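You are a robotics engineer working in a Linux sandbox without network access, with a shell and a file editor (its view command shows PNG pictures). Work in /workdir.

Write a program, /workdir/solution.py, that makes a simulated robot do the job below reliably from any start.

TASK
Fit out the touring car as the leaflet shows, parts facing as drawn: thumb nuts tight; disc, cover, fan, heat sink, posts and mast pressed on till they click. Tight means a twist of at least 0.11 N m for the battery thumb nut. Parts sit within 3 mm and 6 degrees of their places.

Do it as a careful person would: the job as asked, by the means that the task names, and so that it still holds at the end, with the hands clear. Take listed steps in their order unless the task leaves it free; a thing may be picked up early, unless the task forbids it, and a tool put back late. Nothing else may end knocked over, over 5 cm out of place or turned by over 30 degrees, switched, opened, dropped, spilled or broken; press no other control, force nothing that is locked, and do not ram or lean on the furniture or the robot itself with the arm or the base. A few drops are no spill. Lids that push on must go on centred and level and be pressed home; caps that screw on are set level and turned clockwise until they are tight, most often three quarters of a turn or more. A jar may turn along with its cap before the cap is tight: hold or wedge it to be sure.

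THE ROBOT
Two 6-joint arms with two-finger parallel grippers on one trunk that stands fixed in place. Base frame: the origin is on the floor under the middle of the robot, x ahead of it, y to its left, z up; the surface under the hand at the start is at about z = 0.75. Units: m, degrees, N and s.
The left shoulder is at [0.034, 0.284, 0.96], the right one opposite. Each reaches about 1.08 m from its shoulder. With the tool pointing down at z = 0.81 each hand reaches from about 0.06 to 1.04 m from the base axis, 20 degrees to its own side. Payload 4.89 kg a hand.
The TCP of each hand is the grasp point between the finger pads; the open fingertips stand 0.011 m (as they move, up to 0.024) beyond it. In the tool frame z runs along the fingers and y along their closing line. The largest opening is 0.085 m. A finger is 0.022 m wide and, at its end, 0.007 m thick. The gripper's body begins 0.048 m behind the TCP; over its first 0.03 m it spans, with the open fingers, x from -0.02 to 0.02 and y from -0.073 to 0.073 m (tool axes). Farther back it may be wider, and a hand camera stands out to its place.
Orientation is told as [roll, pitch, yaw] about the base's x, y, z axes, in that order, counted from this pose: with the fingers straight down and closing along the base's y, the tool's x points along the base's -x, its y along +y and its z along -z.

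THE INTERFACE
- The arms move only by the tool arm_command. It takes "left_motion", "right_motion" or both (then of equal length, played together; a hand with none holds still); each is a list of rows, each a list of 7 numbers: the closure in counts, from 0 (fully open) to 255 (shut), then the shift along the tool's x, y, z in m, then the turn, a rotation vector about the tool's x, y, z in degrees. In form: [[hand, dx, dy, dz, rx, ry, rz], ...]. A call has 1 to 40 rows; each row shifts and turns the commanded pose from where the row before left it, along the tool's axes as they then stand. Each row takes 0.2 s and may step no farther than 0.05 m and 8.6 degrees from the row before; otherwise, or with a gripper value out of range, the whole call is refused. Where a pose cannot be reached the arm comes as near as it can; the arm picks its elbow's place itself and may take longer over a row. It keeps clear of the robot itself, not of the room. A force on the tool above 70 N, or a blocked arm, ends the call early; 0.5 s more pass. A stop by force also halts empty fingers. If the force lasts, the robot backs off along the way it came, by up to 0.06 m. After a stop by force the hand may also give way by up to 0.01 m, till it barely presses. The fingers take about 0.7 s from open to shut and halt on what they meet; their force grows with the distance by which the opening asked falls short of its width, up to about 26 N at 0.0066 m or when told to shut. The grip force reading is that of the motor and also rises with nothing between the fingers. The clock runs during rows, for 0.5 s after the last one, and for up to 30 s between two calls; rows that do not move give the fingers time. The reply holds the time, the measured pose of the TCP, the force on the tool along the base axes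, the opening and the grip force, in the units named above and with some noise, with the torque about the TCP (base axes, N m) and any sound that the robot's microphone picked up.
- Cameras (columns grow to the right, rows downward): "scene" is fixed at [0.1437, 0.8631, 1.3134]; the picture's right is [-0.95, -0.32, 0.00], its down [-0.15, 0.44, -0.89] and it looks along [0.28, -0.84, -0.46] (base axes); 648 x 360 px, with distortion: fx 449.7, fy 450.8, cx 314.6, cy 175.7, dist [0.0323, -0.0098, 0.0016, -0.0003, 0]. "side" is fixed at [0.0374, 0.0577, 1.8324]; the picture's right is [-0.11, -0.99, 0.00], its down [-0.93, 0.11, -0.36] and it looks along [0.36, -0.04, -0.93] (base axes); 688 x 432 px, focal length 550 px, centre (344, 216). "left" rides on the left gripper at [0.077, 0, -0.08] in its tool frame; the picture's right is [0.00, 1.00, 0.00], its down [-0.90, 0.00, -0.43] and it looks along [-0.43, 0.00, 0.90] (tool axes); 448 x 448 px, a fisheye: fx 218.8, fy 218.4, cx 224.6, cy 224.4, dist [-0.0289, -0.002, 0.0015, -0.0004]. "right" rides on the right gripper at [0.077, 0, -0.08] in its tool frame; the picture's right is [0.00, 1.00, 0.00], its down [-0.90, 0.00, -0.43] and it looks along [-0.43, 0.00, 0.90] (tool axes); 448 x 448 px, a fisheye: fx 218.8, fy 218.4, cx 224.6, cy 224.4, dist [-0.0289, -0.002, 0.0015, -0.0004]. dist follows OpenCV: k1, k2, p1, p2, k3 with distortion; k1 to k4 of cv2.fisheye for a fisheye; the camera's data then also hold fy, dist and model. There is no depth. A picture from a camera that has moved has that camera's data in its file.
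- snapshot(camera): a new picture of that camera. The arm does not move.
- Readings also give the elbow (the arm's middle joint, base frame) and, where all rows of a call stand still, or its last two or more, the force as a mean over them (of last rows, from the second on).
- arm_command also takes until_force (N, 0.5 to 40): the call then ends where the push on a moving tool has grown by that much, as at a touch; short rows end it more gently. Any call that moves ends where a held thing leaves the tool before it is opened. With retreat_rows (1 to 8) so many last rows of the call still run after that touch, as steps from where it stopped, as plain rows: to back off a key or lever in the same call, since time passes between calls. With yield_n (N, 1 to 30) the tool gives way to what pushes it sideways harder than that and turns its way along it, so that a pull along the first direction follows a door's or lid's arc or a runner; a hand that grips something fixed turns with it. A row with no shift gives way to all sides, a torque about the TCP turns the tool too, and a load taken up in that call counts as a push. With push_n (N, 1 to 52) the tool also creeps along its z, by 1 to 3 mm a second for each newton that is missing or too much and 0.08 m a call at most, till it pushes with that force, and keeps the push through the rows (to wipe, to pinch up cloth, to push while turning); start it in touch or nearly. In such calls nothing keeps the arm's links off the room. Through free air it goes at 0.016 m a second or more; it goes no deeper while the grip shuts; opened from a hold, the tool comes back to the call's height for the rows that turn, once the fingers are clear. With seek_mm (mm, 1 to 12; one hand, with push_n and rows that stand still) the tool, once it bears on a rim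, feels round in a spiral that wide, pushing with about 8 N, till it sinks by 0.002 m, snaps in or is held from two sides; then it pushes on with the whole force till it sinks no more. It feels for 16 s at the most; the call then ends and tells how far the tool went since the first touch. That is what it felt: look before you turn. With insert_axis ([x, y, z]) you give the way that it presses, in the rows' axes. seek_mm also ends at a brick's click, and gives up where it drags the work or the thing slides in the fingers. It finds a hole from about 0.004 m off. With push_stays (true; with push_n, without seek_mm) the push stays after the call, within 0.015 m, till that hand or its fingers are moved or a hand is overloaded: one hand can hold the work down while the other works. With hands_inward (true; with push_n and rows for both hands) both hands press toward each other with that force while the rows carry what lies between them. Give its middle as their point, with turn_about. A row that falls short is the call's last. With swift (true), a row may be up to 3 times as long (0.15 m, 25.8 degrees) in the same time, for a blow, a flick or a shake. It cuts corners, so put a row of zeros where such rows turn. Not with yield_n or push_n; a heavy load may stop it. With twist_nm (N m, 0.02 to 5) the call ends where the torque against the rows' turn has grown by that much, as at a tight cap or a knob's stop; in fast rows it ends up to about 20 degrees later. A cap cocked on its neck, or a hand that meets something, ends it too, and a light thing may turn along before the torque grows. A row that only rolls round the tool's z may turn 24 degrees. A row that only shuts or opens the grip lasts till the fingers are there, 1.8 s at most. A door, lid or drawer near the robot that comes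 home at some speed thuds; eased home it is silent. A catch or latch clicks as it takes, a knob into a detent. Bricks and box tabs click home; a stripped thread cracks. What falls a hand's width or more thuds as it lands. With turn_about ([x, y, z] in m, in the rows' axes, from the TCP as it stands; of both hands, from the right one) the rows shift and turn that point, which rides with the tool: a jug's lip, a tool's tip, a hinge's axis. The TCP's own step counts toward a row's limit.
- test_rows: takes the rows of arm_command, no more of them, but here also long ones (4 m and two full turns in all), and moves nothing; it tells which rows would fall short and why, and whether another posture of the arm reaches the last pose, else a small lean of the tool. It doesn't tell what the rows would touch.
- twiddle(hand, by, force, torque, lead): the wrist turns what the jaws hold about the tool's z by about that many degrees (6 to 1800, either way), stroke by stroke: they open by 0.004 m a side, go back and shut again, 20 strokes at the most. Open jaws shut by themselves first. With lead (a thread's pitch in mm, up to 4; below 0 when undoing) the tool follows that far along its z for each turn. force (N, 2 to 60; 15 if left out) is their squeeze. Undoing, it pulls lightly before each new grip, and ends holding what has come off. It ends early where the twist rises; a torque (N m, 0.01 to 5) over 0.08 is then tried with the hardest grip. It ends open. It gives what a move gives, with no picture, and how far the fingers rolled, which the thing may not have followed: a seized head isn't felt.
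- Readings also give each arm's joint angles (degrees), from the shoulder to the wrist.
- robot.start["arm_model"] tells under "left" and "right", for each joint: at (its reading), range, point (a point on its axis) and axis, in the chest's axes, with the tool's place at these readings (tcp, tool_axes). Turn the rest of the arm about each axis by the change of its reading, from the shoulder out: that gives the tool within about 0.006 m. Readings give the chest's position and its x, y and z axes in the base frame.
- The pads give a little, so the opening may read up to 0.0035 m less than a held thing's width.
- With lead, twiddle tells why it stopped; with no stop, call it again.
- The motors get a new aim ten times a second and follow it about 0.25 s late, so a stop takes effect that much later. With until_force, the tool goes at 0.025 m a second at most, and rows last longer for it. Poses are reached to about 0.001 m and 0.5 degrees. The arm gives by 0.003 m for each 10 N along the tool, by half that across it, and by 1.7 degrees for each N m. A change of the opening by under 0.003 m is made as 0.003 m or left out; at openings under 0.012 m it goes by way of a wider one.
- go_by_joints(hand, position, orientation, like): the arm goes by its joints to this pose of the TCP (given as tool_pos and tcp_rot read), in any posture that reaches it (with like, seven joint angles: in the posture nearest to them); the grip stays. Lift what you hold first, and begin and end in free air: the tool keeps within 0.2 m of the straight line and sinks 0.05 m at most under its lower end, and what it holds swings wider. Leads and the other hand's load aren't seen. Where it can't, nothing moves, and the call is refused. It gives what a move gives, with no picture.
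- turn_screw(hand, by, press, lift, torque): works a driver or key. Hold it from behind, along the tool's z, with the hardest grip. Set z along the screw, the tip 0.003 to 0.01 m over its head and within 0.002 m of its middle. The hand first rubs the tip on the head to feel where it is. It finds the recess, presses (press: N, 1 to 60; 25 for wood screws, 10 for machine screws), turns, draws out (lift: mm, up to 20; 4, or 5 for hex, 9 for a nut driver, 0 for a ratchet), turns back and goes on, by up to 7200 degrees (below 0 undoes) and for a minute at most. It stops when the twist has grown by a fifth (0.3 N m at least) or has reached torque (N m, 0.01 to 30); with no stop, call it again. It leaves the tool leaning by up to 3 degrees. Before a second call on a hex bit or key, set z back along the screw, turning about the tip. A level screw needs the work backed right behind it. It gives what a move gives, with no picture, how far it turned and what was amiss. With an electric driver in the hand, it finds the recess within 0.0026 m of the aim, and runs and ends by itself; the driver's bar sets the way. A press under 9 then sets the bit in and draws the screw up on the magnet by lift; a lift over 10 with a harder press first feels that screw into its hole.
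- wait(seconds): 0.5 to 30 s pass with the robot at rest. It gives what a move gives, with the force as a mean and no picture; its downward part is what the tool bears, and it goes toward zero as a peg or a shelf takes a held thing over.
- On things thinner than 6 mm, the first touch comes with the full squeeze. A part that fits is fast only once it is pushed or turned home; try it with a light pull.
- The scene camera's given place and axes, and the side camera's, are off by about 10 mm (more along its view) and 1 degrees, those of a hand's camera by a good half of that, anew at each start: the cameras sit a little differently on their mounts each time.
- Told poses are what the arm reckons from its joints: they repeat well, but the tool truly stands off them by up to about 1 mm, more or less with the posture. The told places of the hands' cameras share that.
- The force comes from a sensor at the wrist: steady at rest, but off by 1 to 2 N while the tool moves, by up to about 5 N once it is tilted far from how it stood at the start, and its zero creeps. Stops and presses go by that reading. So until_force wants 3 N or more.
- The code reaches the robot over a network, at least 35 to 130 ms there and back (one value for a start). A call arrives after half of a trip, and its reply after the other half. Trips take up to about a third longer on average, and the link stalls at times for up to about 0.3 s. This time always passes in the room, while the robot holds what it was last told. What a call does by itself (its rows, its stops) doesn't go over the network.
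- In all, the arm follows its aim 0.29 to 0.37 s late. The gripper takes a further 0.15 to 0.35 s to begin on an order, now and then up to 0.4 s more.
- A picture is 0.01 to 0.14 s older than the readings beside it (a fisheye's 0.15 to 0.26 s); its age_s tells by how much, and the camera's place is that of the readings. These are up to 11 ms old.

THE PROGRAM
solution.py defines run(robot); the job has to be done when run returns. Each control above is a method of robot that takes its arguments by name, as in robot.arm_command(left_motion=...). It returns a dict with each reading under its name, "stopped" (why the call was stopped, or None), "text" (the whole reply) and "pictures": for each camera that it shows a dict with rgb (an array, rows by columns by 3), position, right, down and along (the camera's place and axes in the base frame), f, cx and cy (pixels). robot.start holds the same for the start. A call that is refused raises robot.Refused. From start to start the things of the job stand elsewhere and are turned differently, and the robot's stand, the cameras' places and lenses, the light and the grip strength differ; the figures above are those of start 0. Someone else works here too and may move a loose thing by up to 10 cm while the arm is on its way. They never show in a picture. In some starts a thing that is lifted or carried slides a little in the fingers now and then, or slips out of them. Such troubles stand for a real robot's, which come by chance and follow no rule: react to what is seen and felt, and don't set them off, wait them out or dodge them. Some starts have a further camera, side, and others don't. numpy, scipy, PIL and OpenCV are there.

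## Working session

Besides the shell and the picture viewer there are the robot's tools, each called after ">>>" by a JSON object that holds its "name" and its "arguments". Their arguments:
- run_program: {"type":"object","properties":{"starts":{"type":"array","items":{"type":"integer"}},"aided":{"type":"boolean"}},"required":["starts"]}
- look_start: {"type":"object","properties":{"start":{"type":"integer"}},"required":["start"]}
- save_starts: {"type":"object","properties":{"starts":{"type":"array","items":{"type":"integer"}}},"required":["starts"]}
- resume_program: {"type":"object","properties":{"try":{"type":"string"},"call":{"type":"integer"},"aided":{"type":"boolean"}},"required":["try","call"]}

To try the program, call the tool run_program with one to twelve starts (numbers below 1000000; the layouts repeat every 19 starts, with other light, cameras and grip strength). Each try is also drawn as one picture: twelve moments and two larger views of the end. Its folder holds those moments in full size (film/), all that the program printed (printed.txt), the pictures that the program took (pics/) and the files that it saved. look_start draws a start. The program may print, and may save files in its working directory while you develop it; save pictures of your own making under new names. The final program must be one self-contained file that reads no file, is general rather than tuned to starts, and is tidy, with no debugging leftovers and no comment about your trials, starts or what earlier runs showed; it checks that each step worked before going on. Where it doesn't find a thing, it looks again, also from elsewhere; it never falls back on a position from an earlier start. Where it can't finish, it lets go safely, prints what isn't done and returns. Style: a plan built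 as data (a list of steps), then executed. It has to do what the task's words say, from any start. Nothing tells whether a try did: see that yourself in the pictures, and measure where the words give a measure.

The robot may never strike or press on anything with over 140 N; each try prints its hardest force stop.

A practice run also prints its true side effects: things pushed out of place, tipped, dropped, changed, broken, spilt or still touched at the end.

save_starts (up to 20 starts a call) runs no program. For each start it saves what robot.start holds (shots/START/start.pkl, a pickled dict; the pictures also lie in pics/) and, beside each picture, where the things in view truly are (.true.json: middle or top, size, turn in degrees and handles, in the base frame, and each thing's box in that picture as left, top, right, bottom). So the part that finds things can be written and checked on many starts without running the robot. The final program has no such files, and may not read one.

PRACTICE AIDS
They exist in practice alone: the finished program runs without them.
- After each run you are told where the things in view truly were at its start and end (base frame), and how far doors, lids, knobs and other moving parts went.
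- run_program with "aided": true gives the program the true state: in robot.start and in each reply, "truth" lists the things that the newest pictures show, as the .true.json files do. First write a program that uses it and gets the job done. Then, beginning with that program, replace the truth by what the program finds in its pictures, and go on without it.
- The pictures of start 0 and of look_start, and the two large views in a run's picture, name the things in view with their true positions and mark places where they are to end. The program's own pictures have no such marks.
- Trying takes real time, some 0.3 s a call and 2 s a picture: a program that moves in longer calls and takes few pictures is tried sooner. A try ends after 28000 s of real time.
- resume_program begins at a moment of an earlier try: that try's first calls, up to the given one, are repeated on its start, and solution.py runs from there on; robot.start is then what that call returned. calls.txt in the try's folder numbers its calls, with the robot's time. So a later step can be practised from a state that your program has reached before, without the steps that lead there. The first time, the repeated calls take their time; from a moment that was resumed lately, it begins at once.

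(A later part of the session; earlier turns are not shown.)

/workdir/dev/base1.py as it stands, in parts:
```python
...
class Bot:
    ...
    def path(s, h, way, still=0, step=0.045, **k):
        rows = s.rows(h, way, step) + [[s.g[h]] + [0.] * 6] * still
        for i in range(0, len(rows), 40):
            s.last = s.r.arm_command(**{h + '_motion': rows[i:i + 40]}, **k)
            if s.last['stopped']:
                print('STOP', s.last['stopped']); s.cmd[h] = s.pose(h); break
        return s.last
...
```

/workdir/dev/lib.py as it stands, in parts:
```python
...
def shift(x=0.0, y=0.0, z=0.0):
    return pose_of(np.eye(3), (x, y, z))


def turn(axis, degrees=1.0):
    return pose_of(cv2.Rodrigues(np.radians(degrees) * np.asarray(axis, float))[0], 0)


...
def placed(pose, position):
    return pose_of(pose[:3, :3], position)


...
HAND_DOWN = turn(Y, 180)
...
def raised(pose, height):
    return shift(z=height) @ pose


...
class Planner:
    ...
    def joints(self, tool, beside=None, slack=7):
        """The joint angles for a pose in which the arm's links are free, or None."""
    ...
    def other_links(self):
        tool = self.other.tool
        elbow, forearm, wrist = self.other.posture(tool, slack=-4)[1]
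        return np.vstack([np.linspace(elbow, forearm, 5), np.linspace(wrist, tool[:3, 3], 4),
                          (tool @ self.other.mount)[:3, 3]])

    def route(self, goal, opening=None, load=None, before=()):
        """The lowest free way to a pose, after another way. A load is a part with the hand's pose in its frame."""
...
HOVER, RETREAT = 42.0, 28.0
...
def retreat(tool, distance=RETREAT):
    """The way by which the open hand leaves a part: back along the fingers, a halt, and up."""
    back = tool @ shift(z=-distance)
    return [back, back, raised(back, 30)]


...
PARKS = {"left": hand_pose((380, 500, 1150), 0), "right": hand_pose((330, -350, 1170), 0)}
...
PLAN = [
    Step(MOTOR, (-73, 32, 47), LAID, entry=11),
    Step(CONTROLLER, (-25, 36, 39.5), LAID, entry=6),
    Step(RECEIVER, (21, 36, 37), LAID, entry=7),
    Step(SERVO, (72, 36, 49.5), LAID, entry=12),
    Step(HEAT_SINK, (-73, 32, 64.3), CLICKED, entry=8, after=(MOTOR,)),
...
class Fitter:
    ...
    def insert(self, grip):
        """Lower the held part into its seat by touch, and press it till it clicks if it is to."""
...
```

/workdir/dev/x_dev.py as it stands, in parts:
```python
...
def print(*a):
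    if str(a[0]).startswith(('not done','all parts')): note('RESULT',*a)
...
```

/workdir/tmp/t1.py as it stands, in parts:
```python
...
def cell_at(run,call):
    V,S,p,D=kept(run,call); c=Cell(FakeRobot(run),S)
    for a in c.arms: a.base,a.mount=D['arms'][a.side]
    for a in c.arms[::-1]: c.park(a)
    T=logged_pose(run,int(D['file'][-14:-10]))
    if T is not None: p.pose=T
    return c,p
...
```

View /workdir/runs/033_start4009/film.png

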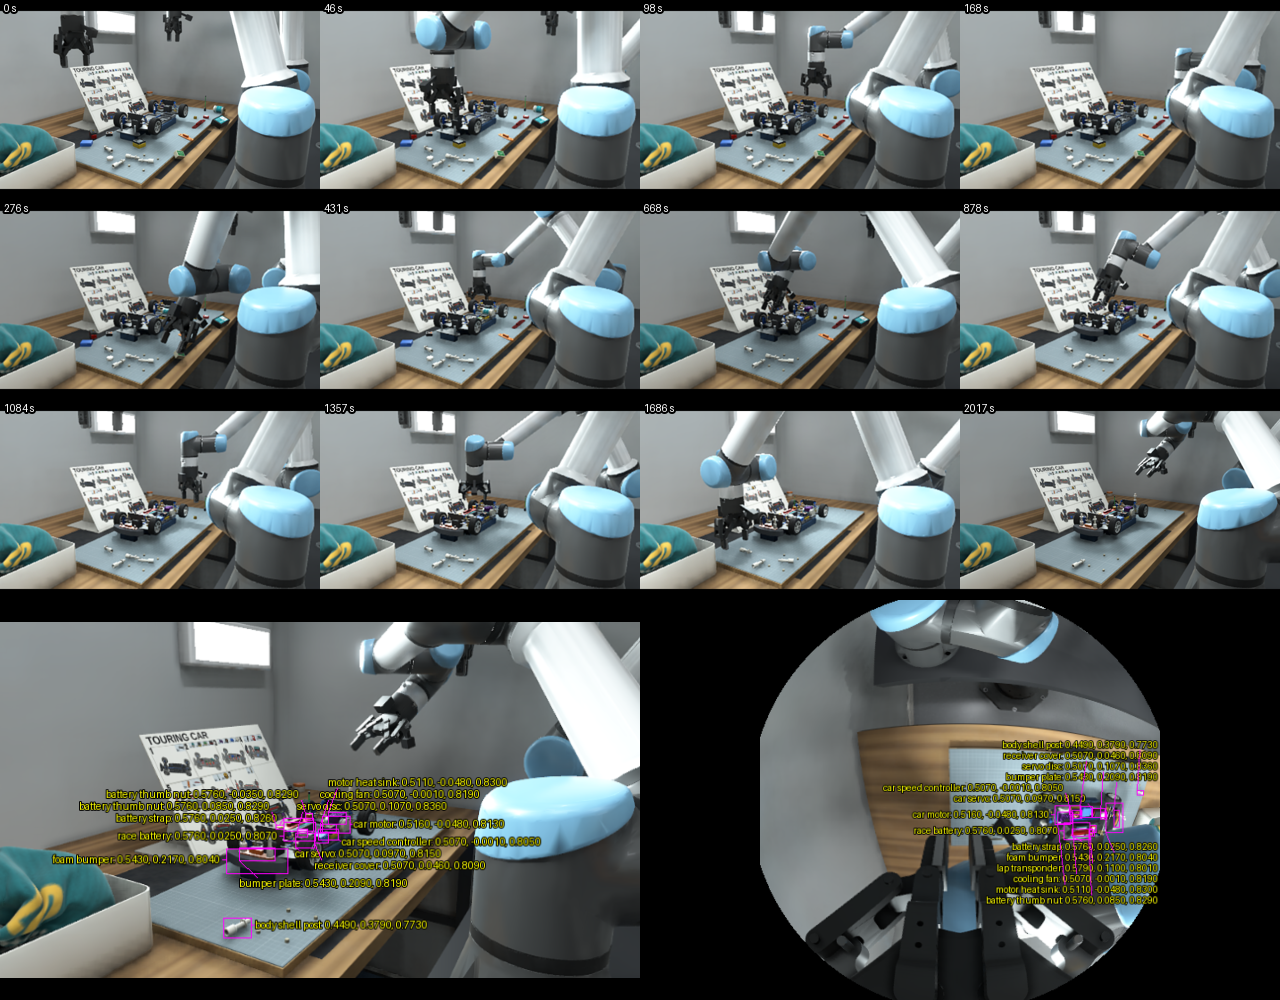

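```bash
cd /workdir && cat dev/fake.py | head -70; python3 dev/lg.py 025_190 post | cut -c1-200 | tail -12; cat tmp/off.py
```

```text
"""Kinematic stand-in for the robot: checks planning without the simulator."""
from tools import *
class FakeRobot:
    class Refused(Exception): pass
    def __init__(s,i):
        s.start=pickle.load(open(f'/workdir/shots/{i}/start.pkl' if isinstance(i,int) else f'/workdir/runs/{i.replace("_","_start")}/keep/start.pkl','rb')); s.r=dict(s.start); s.t=0; s.calls=0
        s.T={h:Arm(s,h).tool for h in('left','right')}
    def arm_command(s,left_motion=None,right_motion=None,**k):
        h='left' if left_motion else 'right'; rows=left_motion or right_motion; assert len(rows)<=40
        for r in rows:
            assert length(np.array(r[1:4]))<=.05 and length(np.array(r[4:]))<=8.6,r
            s.T[h]=twisted(s.T[h],np.r_[1000*np.array(r[1:4]),r[4:]])
        s.t+=.2*len(rows)+.7; s.calls+=1; s.r=dict(s.r); T=s.T[h]@inverse(HAND_DOWN)
        s.r[h+'_tool_pos']=T[:3,3]/1000; s.r[h+'_tcp_rot']=Rotation.from_matrix(T[:3,:3]).as_euler('xyz',degrees=True)
        s.r[h+'_width']=np.interp(rows[-1][0],[0,100,170,215,255],[85.1,52.3,28.2,13.2,0])/1000; s.r['stopped']=None; s.r['t']=s.t
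        return s.r
    def test_rows(s,**k): return dict(text='every row is in reach')
    def snapshot(s,camera):
        p=dict(s.start['pictures'][camera]); C=s.T[camera]@CAMERA_MOUNT; p['right'],p['down'],p['along']=C[:3,:3].T
        return dict(pictures={camera:p})
import lib; lib.DEBUG=lambda *a: None

#802 t1562 post 
 813 seen 0.62 o1.9 [295.2 -1.6 7.3] [89 50 -18] | misfit 115.6 -65.7 89.6 | grip left SEAT c5.8 45/45 w13+7/10 | took 0.8 w12.9/13.0 0.3 | TF=[0 2 2] | at [0 0.2 8.7] | > push=25 seek=3 z=71.2 F=[1 3
#835 t1620 post 
 845 seen 0.55 o1.8 [302 104.2 7.4] [-89 -10 6] | misfit 178.7 -65.6 88.6 | test: m and 1.0 degrees; no clear posture reaches the last pose from here; it does with the tool turned b | test: m and 0.0 
 883 seen 0.61 o1.9 [310 3.6 6.9] [-87 -49 -2] | misfit 130.4 -66.1 88.3 | grip left SEAT c6.3 43/45 w13+7/10 | took 1.0 w12.9/13.0 0.1 | TF=[0 2 2] | at [0.2 -0.3 8.5] | > push=25 seek=3 z=71.8 F=[0 
#905 t1714 post 
 915 seen 0.59 o2.1 [302 152.2 7.2] [87 -66 29] | misfit 468.7 -91.5 88.9 | grip left SEAT c5.9 44/45 w13+7/10 | took 0.6 w12.9/13.0 -0.1 | TF=[0 -3 -1] | at [-0.4 0.3 7.4] | > push=25 seek=3 z=97.9 F
#937 t1774 post 
 947 seen 0.60 o2.1 [354.4 93.2 7.5] [88 -36 -96] | misfit 518.7 -91.2 88.4 | grip left SEAT c4.6 58/30 w13+7/10 | took 0.3 w12.9/13.0 0.3 | TF=[0 -2 -1] | at [0 -0.5 6.5] | > push=25 seek=3 z=98.9 F=
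from tools import *
import glob,json,lib
def pics_of(run):
    d=f'/workdir/runs/{run.replace("_","_start")}'
    return d,sorted((int(os.path.basename(f).split('_')[0]),os.path.basename(f)[:-4].split('_')[1],f) for f in glob.glob(d+'/pics/*.png') if f[:-4].endswith(('left','right')))
def view_of(entry,A):
    n,h,f=entry; j=json.load(open(f[:-4]+'.json')); j['rgb']=cv2.imread(f)[:,:,::-1]
    axes=np.stack([j['right'],j['down'],j['along']],1); R=Rotation.from_matrix(axes@CAMERA_MOUNT[:3,:3].T).as_matrix()
    A[h].reading={h+'_tool_pos':np.array(j['position'])-R@CAMERA_MOUNT[:3,3]/1000,h+'_width':0.085}
    v=View(j,A[h]); v.n=n; return v
def offline(run):
    """arms, scene (as surveyed), list of picture entries"""
    d,P=pics_of(run); A={h:FakeArm(h) for h in('left','right')}
    if os.path.exists(d+'/off.pkl'):
        D=pickle.load(open(d+'/off.pkl','rb'))
        for h,a in A.items(): a.base,a.mount,pal=D['arms'][h]; a.palette=Palette.__new__(Palette); a.palette.__dict__.update(pal)
        return A,Scene([Part(KINDS[k],T) for k,T in D['parts']],D['leaflet']),P
    first=[view_of(e,A) for e in P if e[0]==0]; rest=[e for e in P if e[0]>0]
    base=inverse(rough_bench(first)); S=Scene([Part(s.kind) for s in PLAN]); survey=[]
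    for a in A.values(): a.base=base
    S.leaflet=find_leaflet(first)
    for h,n in(('left',18),('right',15)):
        a=A[h]; V=[view_of(e,A) for e in [e for e in rest if e[1]==h][:n]]
        calibrate(a,V[:6],[BOARD_TOP],(9,6,3)); calibrate(a,V[:6],[BOARD_TOP,BAY_TOPS],(1.5,1.0)); S.leaflet=find_leaflet(first+V[:6])
        print(h,'agreement',round(calibrate_finely(a,V),2),'bench',inverse(a.base)[:3,3]); a.palette=Palette(V,S.things()); survey+=V
    find_parts(S,survey)
    pickle.dump(dict(arms={h:(a.base,a.mount,a.palette.__dict__) for h,a in A.items()},parts=[(KINDS.index(p.kind),p.pose) for p in S.parts],leaflet=S.leaflet),open(d+'/off.pkl','wb'))
    return A,S,P
def show(T): return 'None' if T is None else f'{T[:3,3].round(1)} {Rotation.from_matrix(T[:3,:3]).as_euler("xyz",degrees=True).round()}'
def groups(A,P):
    """(picture no, side, point looked at) for each picture"""
    out=[]
    for e in P:
        if e[0]==0: continue
        j=json.load(open(e[2][:-4]+'.json')); a=A[e[1]]; eye=moved(a.base,1000*np.array(j['position'])); R=a.base[:3,:3]@np.stack([j['right'],j['down'],j['along']],1)
        s=R@CAMERA_MOUNT[:3,:3].T@turn(Y,-18)[:3,2]; out.append((e,eye,s))
    return out
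if __name__=='__main__':
    for run in sys.argv[1:]:
        A,S,P=offline(run); print(run)
        for p in S.parts:
            if p.kind in(COVER,MAST,FOAM): print('  ',p.kind.name,show(p.pose))
        G=groups(A,P)[33:]; i=0; line=[]
        while i<len(G)-2:
            M=sum(np.eye(3)-np.outer(s,s) for _,_,s in G[i:i+3]); b=sum((np.eye(3)-np.outer(s,s))@e for _,e,s in G[i:i+3]); c=np.linalg.lstsq(M,b,rcond=None)[0]
            if max(length(np.cross(c-e,s)) for _,e,s in G[i:i+3])<9 and len({g[0][1] for g in G[i:i+3]})==1: line.append(f'{G[i][0][0]}{G[i][0][1][0]}({c[0]:.0f},{c[1]:.0f},{c[2]:.0f})'); i+=3
            else: line.append('.'); i+=1
        print(' '.join(line).replace('. ','.'))
```

```bash
cd /workdir && cat src/45_search.py
```

```text
# ---------------------------------------------------------------------------------------------
# Finding parts
# ---------------------------------------------------------------------------------------------

SIGHT_LINES = Rotation.random(150, random_state=0).apply(Z)
FACES_UP = [SAME, turn(X, 180), turn(X, 90), turn(X, -90), turn(Y, 90), turn(Y, -90)]
# The share of its edges that a find needs, a view's say against a mark, and the seeds for each part.
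SEARCH_ROUNDS = (0.57, 2, 1), (0.55, 2, 2), (0.5, 1, 2), (0.44, 0.4, 3), (0.42, 0.2, 4), (0.36, 1, 4)
# The shares of its edges with which a part counts as seen from close by, and as seen beyond doubt.
SEEN, PLAIN = 0.34, 0.55


class Skin:
    """Points on a kind's faces and edges, and the directions from which each is in sight."""

    def __init__(self, kind, count):
        solid = kind.solid
        self.step = step = round(np.sqrt(solid.skin(solid.step)[0][:, 6].sum() / count), 1)
        rows, paints = solid.skin(step)
        self.points, self.normals, self.areas = np.float32(rows[:, :3]), np.float32(rows[:, 3:6]), rows[:, 6]
        self.paints = np.array([list(PAINTS).index(paint) for paint in paints])
        self.open = self.in_sight(solid, self.points) | (SIGHT_LINES @ self.normals.T < 0.05)

        rows = np.float32([[*(a + share * (b - a)), *((b - a) / len(shares)), *first, *second]
                           for prism in solid.prisms for a, b, first, second in prism.edges() if length(b - a) > 0.6
                           for shares in [spread(length(b - a) / (1.3 * step))] for share in shares])
        rows = rows[solid.outermost(rows[:, :3], -0.3)]
        self.rims, self.runs, self.faces = rows[:, :3], rows[:, 3:6], (rows[:, 6:9], rows[:, 9:])
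        self.sharp = (self.faces[0] * self.faces[1]).sum(1) < 0.8
        self.rims_open = self.in_sight(solid, self.rims + 0.7 * unit(sum(self.faces)))

    @staticmethod
    def in_sight(solid, points):
        return np.array([~hidden(500 * line, points, [(solid, SAME)]) for line in SIGHT_LINES])

    def likeness(self, poses, evidence):
        """For each pose, the summed log odds of the pixels that the part would cover, and their number."""
        rotations, places = np.float32(poses[:, :3, :3]), np.float32(poses[:, None, :3, 3])
        points = self.points @ rotations.transpose(0, 2, 1) + places
        total = count = 0
        for witness in evidence:
            odds, seen, distances = witness.weigh(points, self.paints)
            eyes = ((np.float32(witness.view.eye) - places) @ rotations)[:, 0]
            facing = np.maximum(eyes @ self.normals.T - (self.points * self.normals).sum(1), 0)
            pixels = facing * (seen & self.open[(eyes @ SIGHT_LINES.T).argmax(1)]) / distances ** 3
            weights = self.areas * witness.view.focal.prod()
            total, count = total + (pixels * odds) @ weights, count + pixels @ weights
        return total, count

    def score(self, poses, evidence, doubt):
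        """How well each pose agrees with the colours and edges in the views; doubt is what an edge costs."""
        rotations, places = np.float32(poses[:, :3, :3]), np.float32(poses[:, None, :3, 3])
        points, runs = (rows @ rotations.transpose(0, 2, 1) for rows in (self.rims, self.runs))
        points += places
        total = self.likeness(poses, evidence)[0] / 25
        for witness in evidence:
            eyes = ((np.float32(witness.view.eye) - places) @ rotations)[:, 0]
            first, second = (eyes @ normals.T > (self.rims * normals).sum(1) for normals in self.faces)
            drawn = ((first != second) | (self.sharp & first)) & self.rims_open[(eyes @ SIGHT_LINES.T).argmax(1)]
            shown, lengths = witness.trace(points[drawn], runs[drawn])
            total += np.bincount(np.nonzero(drawn)[0], (shown - doubt) * lengths, len(poses))
        return total


skin_of = lru_cache(maxsize=None)(Skin)


def nearest_like(kind, pose, other):
    """The pose of a part that looks the same as this one and is turned the least from another."""
    return min((pose @ like for like in kind.turns), key=lambda turned: angle_between(turned, other))


def alike(kind, a, b):
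    """The angle between two poses of a part, leaving out the turns that keep its shape."""
    return angle_between(nearest_like(kind, a, b), b)


def distinct(kind, poses):
    kept = []
    for pose in poses:
        if all(alike(kind, pose, other) > 12 or length((pose - other)[:3, 3]) > 3 for other in kept):
            kept.append(pose)
    return kept


@lru_cache(maxsize=None)
def resting_turns(kind):
    """The distinct ways in which a part can lie with one of its axes upright."""
    turns = [turn(Z, heading) @ face_up for heading, face_up in product(range(0, 360, 20), FACES_UP)]
    return np.array(distinct(kind, [pose for pose in turns
                                    if kind is MAST or np.ptp(moved(pose, kind.solid.corners)[:, 2]) < 62]))


def squared(kind, pose):
    """The like pose of a round part in which its x axis is level."""
    if kind.axis is None:
        return pose
    level = np.cross(pose[:3, :3] @ kind.axis, Z)
    return pose @ turn(kind.axis, signed_angle(X, level @ pose[:3, :3], kind.axis)) if length(level) > 0.2 else pose


def lettered(kind, pose, views):
    """The like pose of a round part in which its lettering lies where the views show it."""
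    angles = np.arange(-180, 180)
    normals = np.c_[np.sin(np.radians(angles)), 0 * angles, np.cos(np.radians(angles))]
    letters = np.any([(angles >= start) & (angles <= end) for start, end in kind.lettering], 0)
    rows = np.array([-11, -10, -6.5, -5.5, -4.5, -3.5, 1, 2])
    points, votes = moved(pose, 18 * normals[:, None] + rows[:, None] * Y), np.zeros(len(angles))
    for view in views:
        red, green, _ = np.moveaxis(view.sample(view.project(points)), -1, 0)
        plain = [0, 1, -2, -1]
        contrast = (red[:, 2:-2].mean(1) - red[:, plain].mean(1)) / ((green - red)[:, plain].mean(1) + 20)
        facing = (unit(view.eye - points[:, 4]) * (normals @ pose[:3, :3].T)).sum(1)
        clear = (facing > 0.3) & ((green - red)[:, plain].mean(1) > 15) & ~hidden(view.eye, points[:, 4], [view.hand])
        votes += clear * facing * (np.clip(contrast / 0.3, 0, 1) - 0.4)
    scores = np.array([votes @ np.roll(letters, angle) for angle in angles])
    best = angles[scores > scores.max() - 0.8]
    return pose @ turn(Y, np.degrees(np.angle(np.exp(1j * np.radians(best)).sum())))


@dataclass
class Fit:
    """A pose with what speaks for it: the log odds of its pixels and the edges found, and their counts."""
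    pose: np.ndarray
    odds: float
    pixels: float
    found: float
    edges: float

    @property
    def score(self):
        return self.odds / 25 + 2.5 * self.found - 1.15 * self.edges

    @property
    def support(self):
        return self.found / (self.edges + 10) * (self.odds > 0)


@dataclass
class Finder:
    """Fits a kind of part to some views, among known things and on a floor of known heights."""
    kind: Kind
    evidence: list
    things: list
    floor: object = ground

    def gaps_below(self, poses):
        points = np.vstack([skin_of(self.kind, 250).points, self.kind.solid.corners])
        points = points @ poses[:, :3, :3].transpose(0, 2, 1) + poses[:, None, :3, 3]
        return (points[..., 2] - self.floor(points)).min(1)

    def climb(self, poses, steps, doubt, tries=10):
        """Improve each pose by random steps that shrink; tell the poses, the best first."""
        skin, count = skin_of(self.kind, 250), len(poses)
        levers = np.array([length(np.cross(skin.points, axis)).max() for axis in (X, Y, Z)])
        for step in steps:
            trials = np.repeat(poses, tries, 0)
            twists = RANDOM.normal(0, step, (len(trials), 6)) * (RANDOM.random((len(trials), 6)) < 0.5)
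            twists[::tries] = 0
            trials[:, :3, 3] += (trials[:, :3, :3] @ twists[:, :3, None])[..., 0]
            trials[:, :3, :3] = trials[:, :3, :3] @ Rotation.from_rotvec(twists[:, 3:] / levers).as_matrix()
            gaps = self.gaps_below(trials)
            trials[:, 2, 3] -= np.where(np.arange(len(trials)) % tries > tries / 3, gaps, np.minimum(gaps, 0))
            scores = skin.score(trials, self.evidence, doubt).reshape(count, tries)
            poses = trials[np.arange(count) * tries + scores.argmax(1)]
        return poses[np.argsort(-scores.max(1))]

    def likely_poses(self, place, count):
        """Some poses near a place that fit the views, the best first."""
        turns, radius = resting_turns(self.kind), self.kind.solid.radius
        poses, step = np.repeat(turns, 700 // len(turns), 0), 2.5 + 0.1 * radius
        poses[:, :3, 3] = place + RANDOM.normal(0, 2 + 0.2 * radius, (len(poses), 3))
        poses[:, 2, 3] -= self.gaps_below(poses)
        scores = skin_of(self.kind, 250).score(poses, self.evidence, 0.1).reshape(len(turns), -1)
        poses = poses.reshape(len(turns), -1, 4, 4)[np.arange(len(turns)), scores.argmax(1)]
        poses = self.climb(poses[np.argsort(-scores.max(1))[:4 * count]], np.geomspace(step, step / 2, 6), 0.1)
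        return self.climb(poses[:count], np.geomspace(step * 0.7, 0.4, 22), 0.25)

    def polish(self, pose, spreads=(2.0, 1.2, 0.8), **bounds):
        """Lay a pose on the edges in the views, and judge it."""
        def screens(view):
            return self.things + [view.hand, (BOARD_TOP, SAME)]

        solid, views = self.kind.solid, [witness.view for witness in self.evidence]
        pose = refine(solid, pose, views, screens, spreads, **bounds)
        (odds,), (pixels,) = skin_of(self.kind, 1200).likeness(pose[None], self.evidence)
        found, edges = np.sum([Contour(view, solid, pose, screens(view), 2).support() for view in views], 0)
        return Fit(pose, odds, pixels, found, edges)

    def locate(self, expected):
        """The best fit near an expected pose, after comparing it with the same shape turned over and about."""
        kind = self.kind
        poses = distinct(kind, self.likely_poses(expected[:3, 3], 8))[:3]
        turned = distinct(kind, [poses[0] @ spin @ face_up for face_up in FACES_UP for spin in FOUR_WAYS])[1:]
        poses += list(self.climb(np.array(turned), np.geomspace(2, 0.4, 8), 0.3)[:3])
        fits = [self.polish(pose) for pose in distinct(kind, poses) + [expected]]
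        least = max(fit.support for fit in fits) - 0.3
        best = max((fit for fit in fits if fit.support > least), key=lambda fit: fit.score)
        if kind.twin is None:
            return best
        return max((best, self.polish(best.pose @ kind.twin, ())),
                   key=lambda fit: fit.found - 0.3 * fit.edges + 4 * (alike(kind, fit.pose, expected) < 45))


def witnesses(evidence, place, count):
    """The views that show a place best."""
    def merit(witness):
        *_, seen, distances = witness.lookup(place + 12 * np.array([0 * X, X, -X, Y, -Y]))
        return seen.mean() / distances[0] ** 2

    return [witness for witness in sorted(evidence, key=merit, reverse=True)[:count] if merit(witness) > 0]


def overlaps(kind, pose, things):
    """Whether a part in this pose would stand partly inside something else."""
    points = moved(pose, skin_of(kind, 250).points)
    return any((solid.clearance(moved(inverse(other), points)) < -2).mean() > 0.06 for solid, other in things)


def plan_grid(xs, ys, z):
    return np.stack(np.meshgrid(xs, ys, [z], indexing="ij"), -1)[:, :, 0]


def mark_maps(evidence, paints, dissent, floor, step=3.0):
    """A plan of the table and how strongly the views show each paint there; dissent caps one view's say against."""
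    plan = plan_grid(np.arange(*TABLE[0], step), np.arange(-380, TABLE[1][1] + 20, step), 0)
    indices, heights, maps = np.array([list(PAINTS).index(paint) for paint in paints]), floor(plan + 200 * Z), []
    for height in (6, 18, 45):
        plan[..., 2] = heights + height
        votes, counts = np.zeros((len(paints), *plan.shape[:2]), np.float32), np.ones(plan.shape[:2], np.float32)
        for witness in evidence:
            near = length(plan - witness.view.eye) < 400
            odds, seen, _ = witness.weigh(np.float32(plan[near]), indices[:, None])
            votes[:, near] += seen * np.maximum(odds, -dissent)
            counts[near] += seen
        maps.append(np.maximum(votes / counts, 0))
    plan[..., 2] = heights + 10
    return plan, dict(zip(paints, np.max(maps, 0)))


def peaks(votes, size):
    """The cells of the strongest patches of about a size (in cells) on a map."""
    smooth = cv2.GaussianBlur(votes, (0, 0), size / 4)
    cells = np.argwhere((smooth == cv2.dilate(smooth, np.ones((2 * int(size / 2) + 1,) * 2))) & (smooth > 0.02))
    return sorted(map(tuple, cells), key=lambda cell: -smooth[cell])[:20]


def find_parts(scene, views, floor=ground, rounds=SEARCH_ROUNDS):
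    """Give the missing parts the poses that explain the most of the views, the plainest finds first."""
    evidence, queue, tried = [Evidence(view, scene.things()) for view in views], [], []

    def consider(kind, place):
        tried.append((kind, place))
        finder = Finder(kind, witnesses(evidence, place, 5), scene.things(), floor)
        if finder.evidence:
            queue.append((finder.polish(finder.likely_poses(place, 5)[0], (1.5, 0.8)), kind, finder.evidence))

    for least, dissent, seeds in rounds:
        missing = [part for part in scene.parts if part.pose is None]
        kinds = [part.kind for part in missing]
        if not kinds:
            break
        plan, maps = mark_maps(evidence, sorted({paint for kind in kinds for paint in kind.marks}), dissent, floor)
        for kind in dict.fromkeys(kinds):
            for paint in kind.marks[:seeds]:
                places = [plan[cell] for cell in peaks(maps[paint], kind.solid.radius / 3)]
                places = [place for place in places if all(k is not kind or length(place - p) > 9 for k, p in tried)]
                for place in places[:kinds.count(kind) * seeds]:
                    consider(kind, place)
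        doubtful = []
        while queue:
            entry = fit, kind, near = queue.pop(int(np.argmax([entry[0].score for entry in queue])))
            part = next((part for part in missing if part.kind is kind and part.pose is None), None)
            left = skin_of(kind, 1200).likeness(fit.pose[None], near)[1][0] / (fit.pixels + 1)
            if part is None or left < 0.5 or overlaps(kind, fit.pose, scene.things()):
                continue
            if sum(length(fit.pose[:3, 3] - place) < size for place, size in part.mirages) > (fit.support > PLAIN):
                continue
            if fit.support < least:
                doubtful.append(entry)
                continue
            part.pose = nearest_like(kind, fit.pose, SAME)
            for witness in evidence:
                witness.set_aside(kind.solid, fit.pose)
        queue += doubtful
```

```bash
cd /workdir && sed -i 's/calibrate(a,V\[:6\],\[BOARD_TOP\],(9,6,3)); calibrate(a,V\[:6\],\[BOARD_TOP,BAY_TOPS\],(1.5,1.0));/calibrate_roughly(a,V[:6]);/' tmp/off.py && cat > tmp/stuck.py <<'E'
from fake import *
import lib; lib.note=lambda *a:None
sys.path.insert(0,'tmp'); from t1 import cell_at, seat_of
c,p=cell_at('025_190',915); arm=c.arms[0]; pl=c.planners[arm]; beside=pl.other_links()
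st=PLAN[-2]
for lean in (30,45,60):
  for head in range(0,360,30):
    out=[]
    for flip in (0,180):
        tool=placed(turn(Z,head)@turn(Y,lean)@HAND_DOWN@turn(Z,flip),np.array(st.place)+8*Z)@shift(z=-18)
        away=retreat(tool)[-1]
        a,b,cc=pl.joints(tool) is not None, pl.joints(raised(tool,HOVER),beside,4) is not None, pl.joints(away,beside,4) is not None
        r='-'
        if a:
            try: pl.route(arm.base@PARKS['left'],20,None,[away]); r='ok'
            except Trouble as t: r=str(t)
        out.append(f'{int(a)}{int(b)}{int(cc)} {r}')
    if any(o[0]=='1' and not o.endswith('ok') for o in out): print(lean,head,out)
E
./all2 tmp/off.py "033_4001" "033_4009" 2>&1 | cut -c1-2500; ./py tmp/stuck.py
```

```text
left agreement 0.69 bench [542.64  75.51 764.32]
right agreement 0.77 bench [542.94  75.22 765.9 ]
033_4001
   cover [ 232.1 -118.5    1.2] [-152.   14.  -22.]
   foam bumper [165.  162.4   9.6] [  0.   0. 178.]
   mast [-355.   107.4   42.8] [ 0.  0. -5.]
126r(-438,-96,2) 159r(-73,32,47) 171l(54,-119,2) 202l(310,-56,12) 235l(-25,36,40) 245l(288,222,-7) 276l(21,36,37) 286l(125,-127,6) .........................377r(-538,-406,-1) ......................460r(-539,-407,-2) ......................545l(124,-127,6) .........................636l(124,-128,5) .........................726l(124,-127,5) .........................817l(124,-127,5) .........................905r(-540,-390,16) ......................988r(-541,-389,15) ......................1069r(-544,-403,2) ......................1151l(126,-127,6) ....1175l(149,-1,90) ................................................1337r(-544,-402,2) ......................1420r(-152,219,0) 1453l(311,-144,-12) 1484l(232,-118,1) 1515l(165,162,9) 1544l(260,-26,19) 1575l(191,-0,38) 1588r(-373,143,5) 1619r(85,-36,35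) 1628r(-351,54,12) 1658r(-1,-33,41) 1669l(7,114,7) 1700l(184,-0,53) 1711r(-274,184,7) 1741r(-0,-33,61) 1750r(-202,74,5) 1779r(59,-33,68) 1800r(60,-33,62) 1811l(-64,233,-11) 1841l(-60,-33,68) 1863l(-60,-33,63) 1874r(-355,109,42) 1905l(238,86,6) 1935l(184,30,73) 1953l(305,26,8) 1983l(184,-30,73) 2001l(229,222,-8) 2041l(229,222,-8) 2074l(344,123,22) 2108l(124,-128,7) .........................2195r(-541,-405,9) ......................2276r(-541,-405,9) ......................2357l(-2,-37,80) ....2379l(123,-127,8) ....2403l(33,-59,74) .........................2491l(33,-59,75) ....2513l(168,4,75) ....2534l(11,-22,73) .........................2622l(16,-45,68) .........................2711l(124,-127,6) ....2732l(38,-50,73) .........................2818r(-535,-391,19) ......................2901r(-535,-392,19) ....................
left agreement 0.73 bench [542.99  25.22 765.82]
right agreement 0.77 bench [542.39  25.43 766.23]
033_4009
   cover [296.9 -97.4   6.4] [ -0.  -0. -59.]
   foam bumper [  38.6 -101.     9.4] [  0.  -2. -94.]
   mast [-354.9  107.4   43.1] [0. 0. 4.]
126r(-359,181,17) 159r(-72,32,46) 171l(211,67,11) 203l(-25,36,39) 213l(202,215,1) 244l(201,164,8) 275l(21,36,37) 285l(219,-146,6) 316l(72,36,49) 328r(-338,-136,-6) 362l(185,-91,4) 394l(297,-98,6) 427l(341,47,5) 459l(39,-101,10) 483l(38,-101,9) 509l(40,-101,7) 540l(249,64,13) 572l(191,0,38) 584r(-228,158,5) 615r(85,-36,35) 625r(-200,235,3) 655r(0,-33,41) 666l(53,173,5) 696l(184,-0,53) 707r(-124,160,5) 737r(0,-33,60) 746r(-195,115,5) 778r(60,-33,68) 800r(59,-33,61) 809r(-240,-16,5) 838r(-60,-33,67) 862r(-60,-33,62) 871r(-355,108,42) 902l(294,-1,8) 933l(301,103,8) 966l(310,4,7) 996l(302,152,8)
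45 150 ['100 there is no free way', '100 there is no free way']
45 180 ['110 the pose is out of reach', '110 the pose is out of reach']
60 150 ['111 there is no free way', '111 there is no free way']
```

```bash
cd /workdir; ls; wc -l src/*
```

```text
all2
build.py
dev
final_v7.py
final_v9.py
pics
py
runs
shots
solution.py
src
src_v1
src_v2
src_v3
src_v4
src_v5
src_v6
src_v7
src_v8
src_v9
start0
tmp
   217 src/10_geometry.py
   304 src/20_models.py
   186 src/30_vision.py
   137 src/35_colour.py
   188 src/40_arm.py
   285 src/45_search.py
   261 src/50_planning.py
   330 src/52_grips.py
    96 src/55_calibration.py
   163 src/60_cell.py
   396 src/70_skills.py
  2563 total
```

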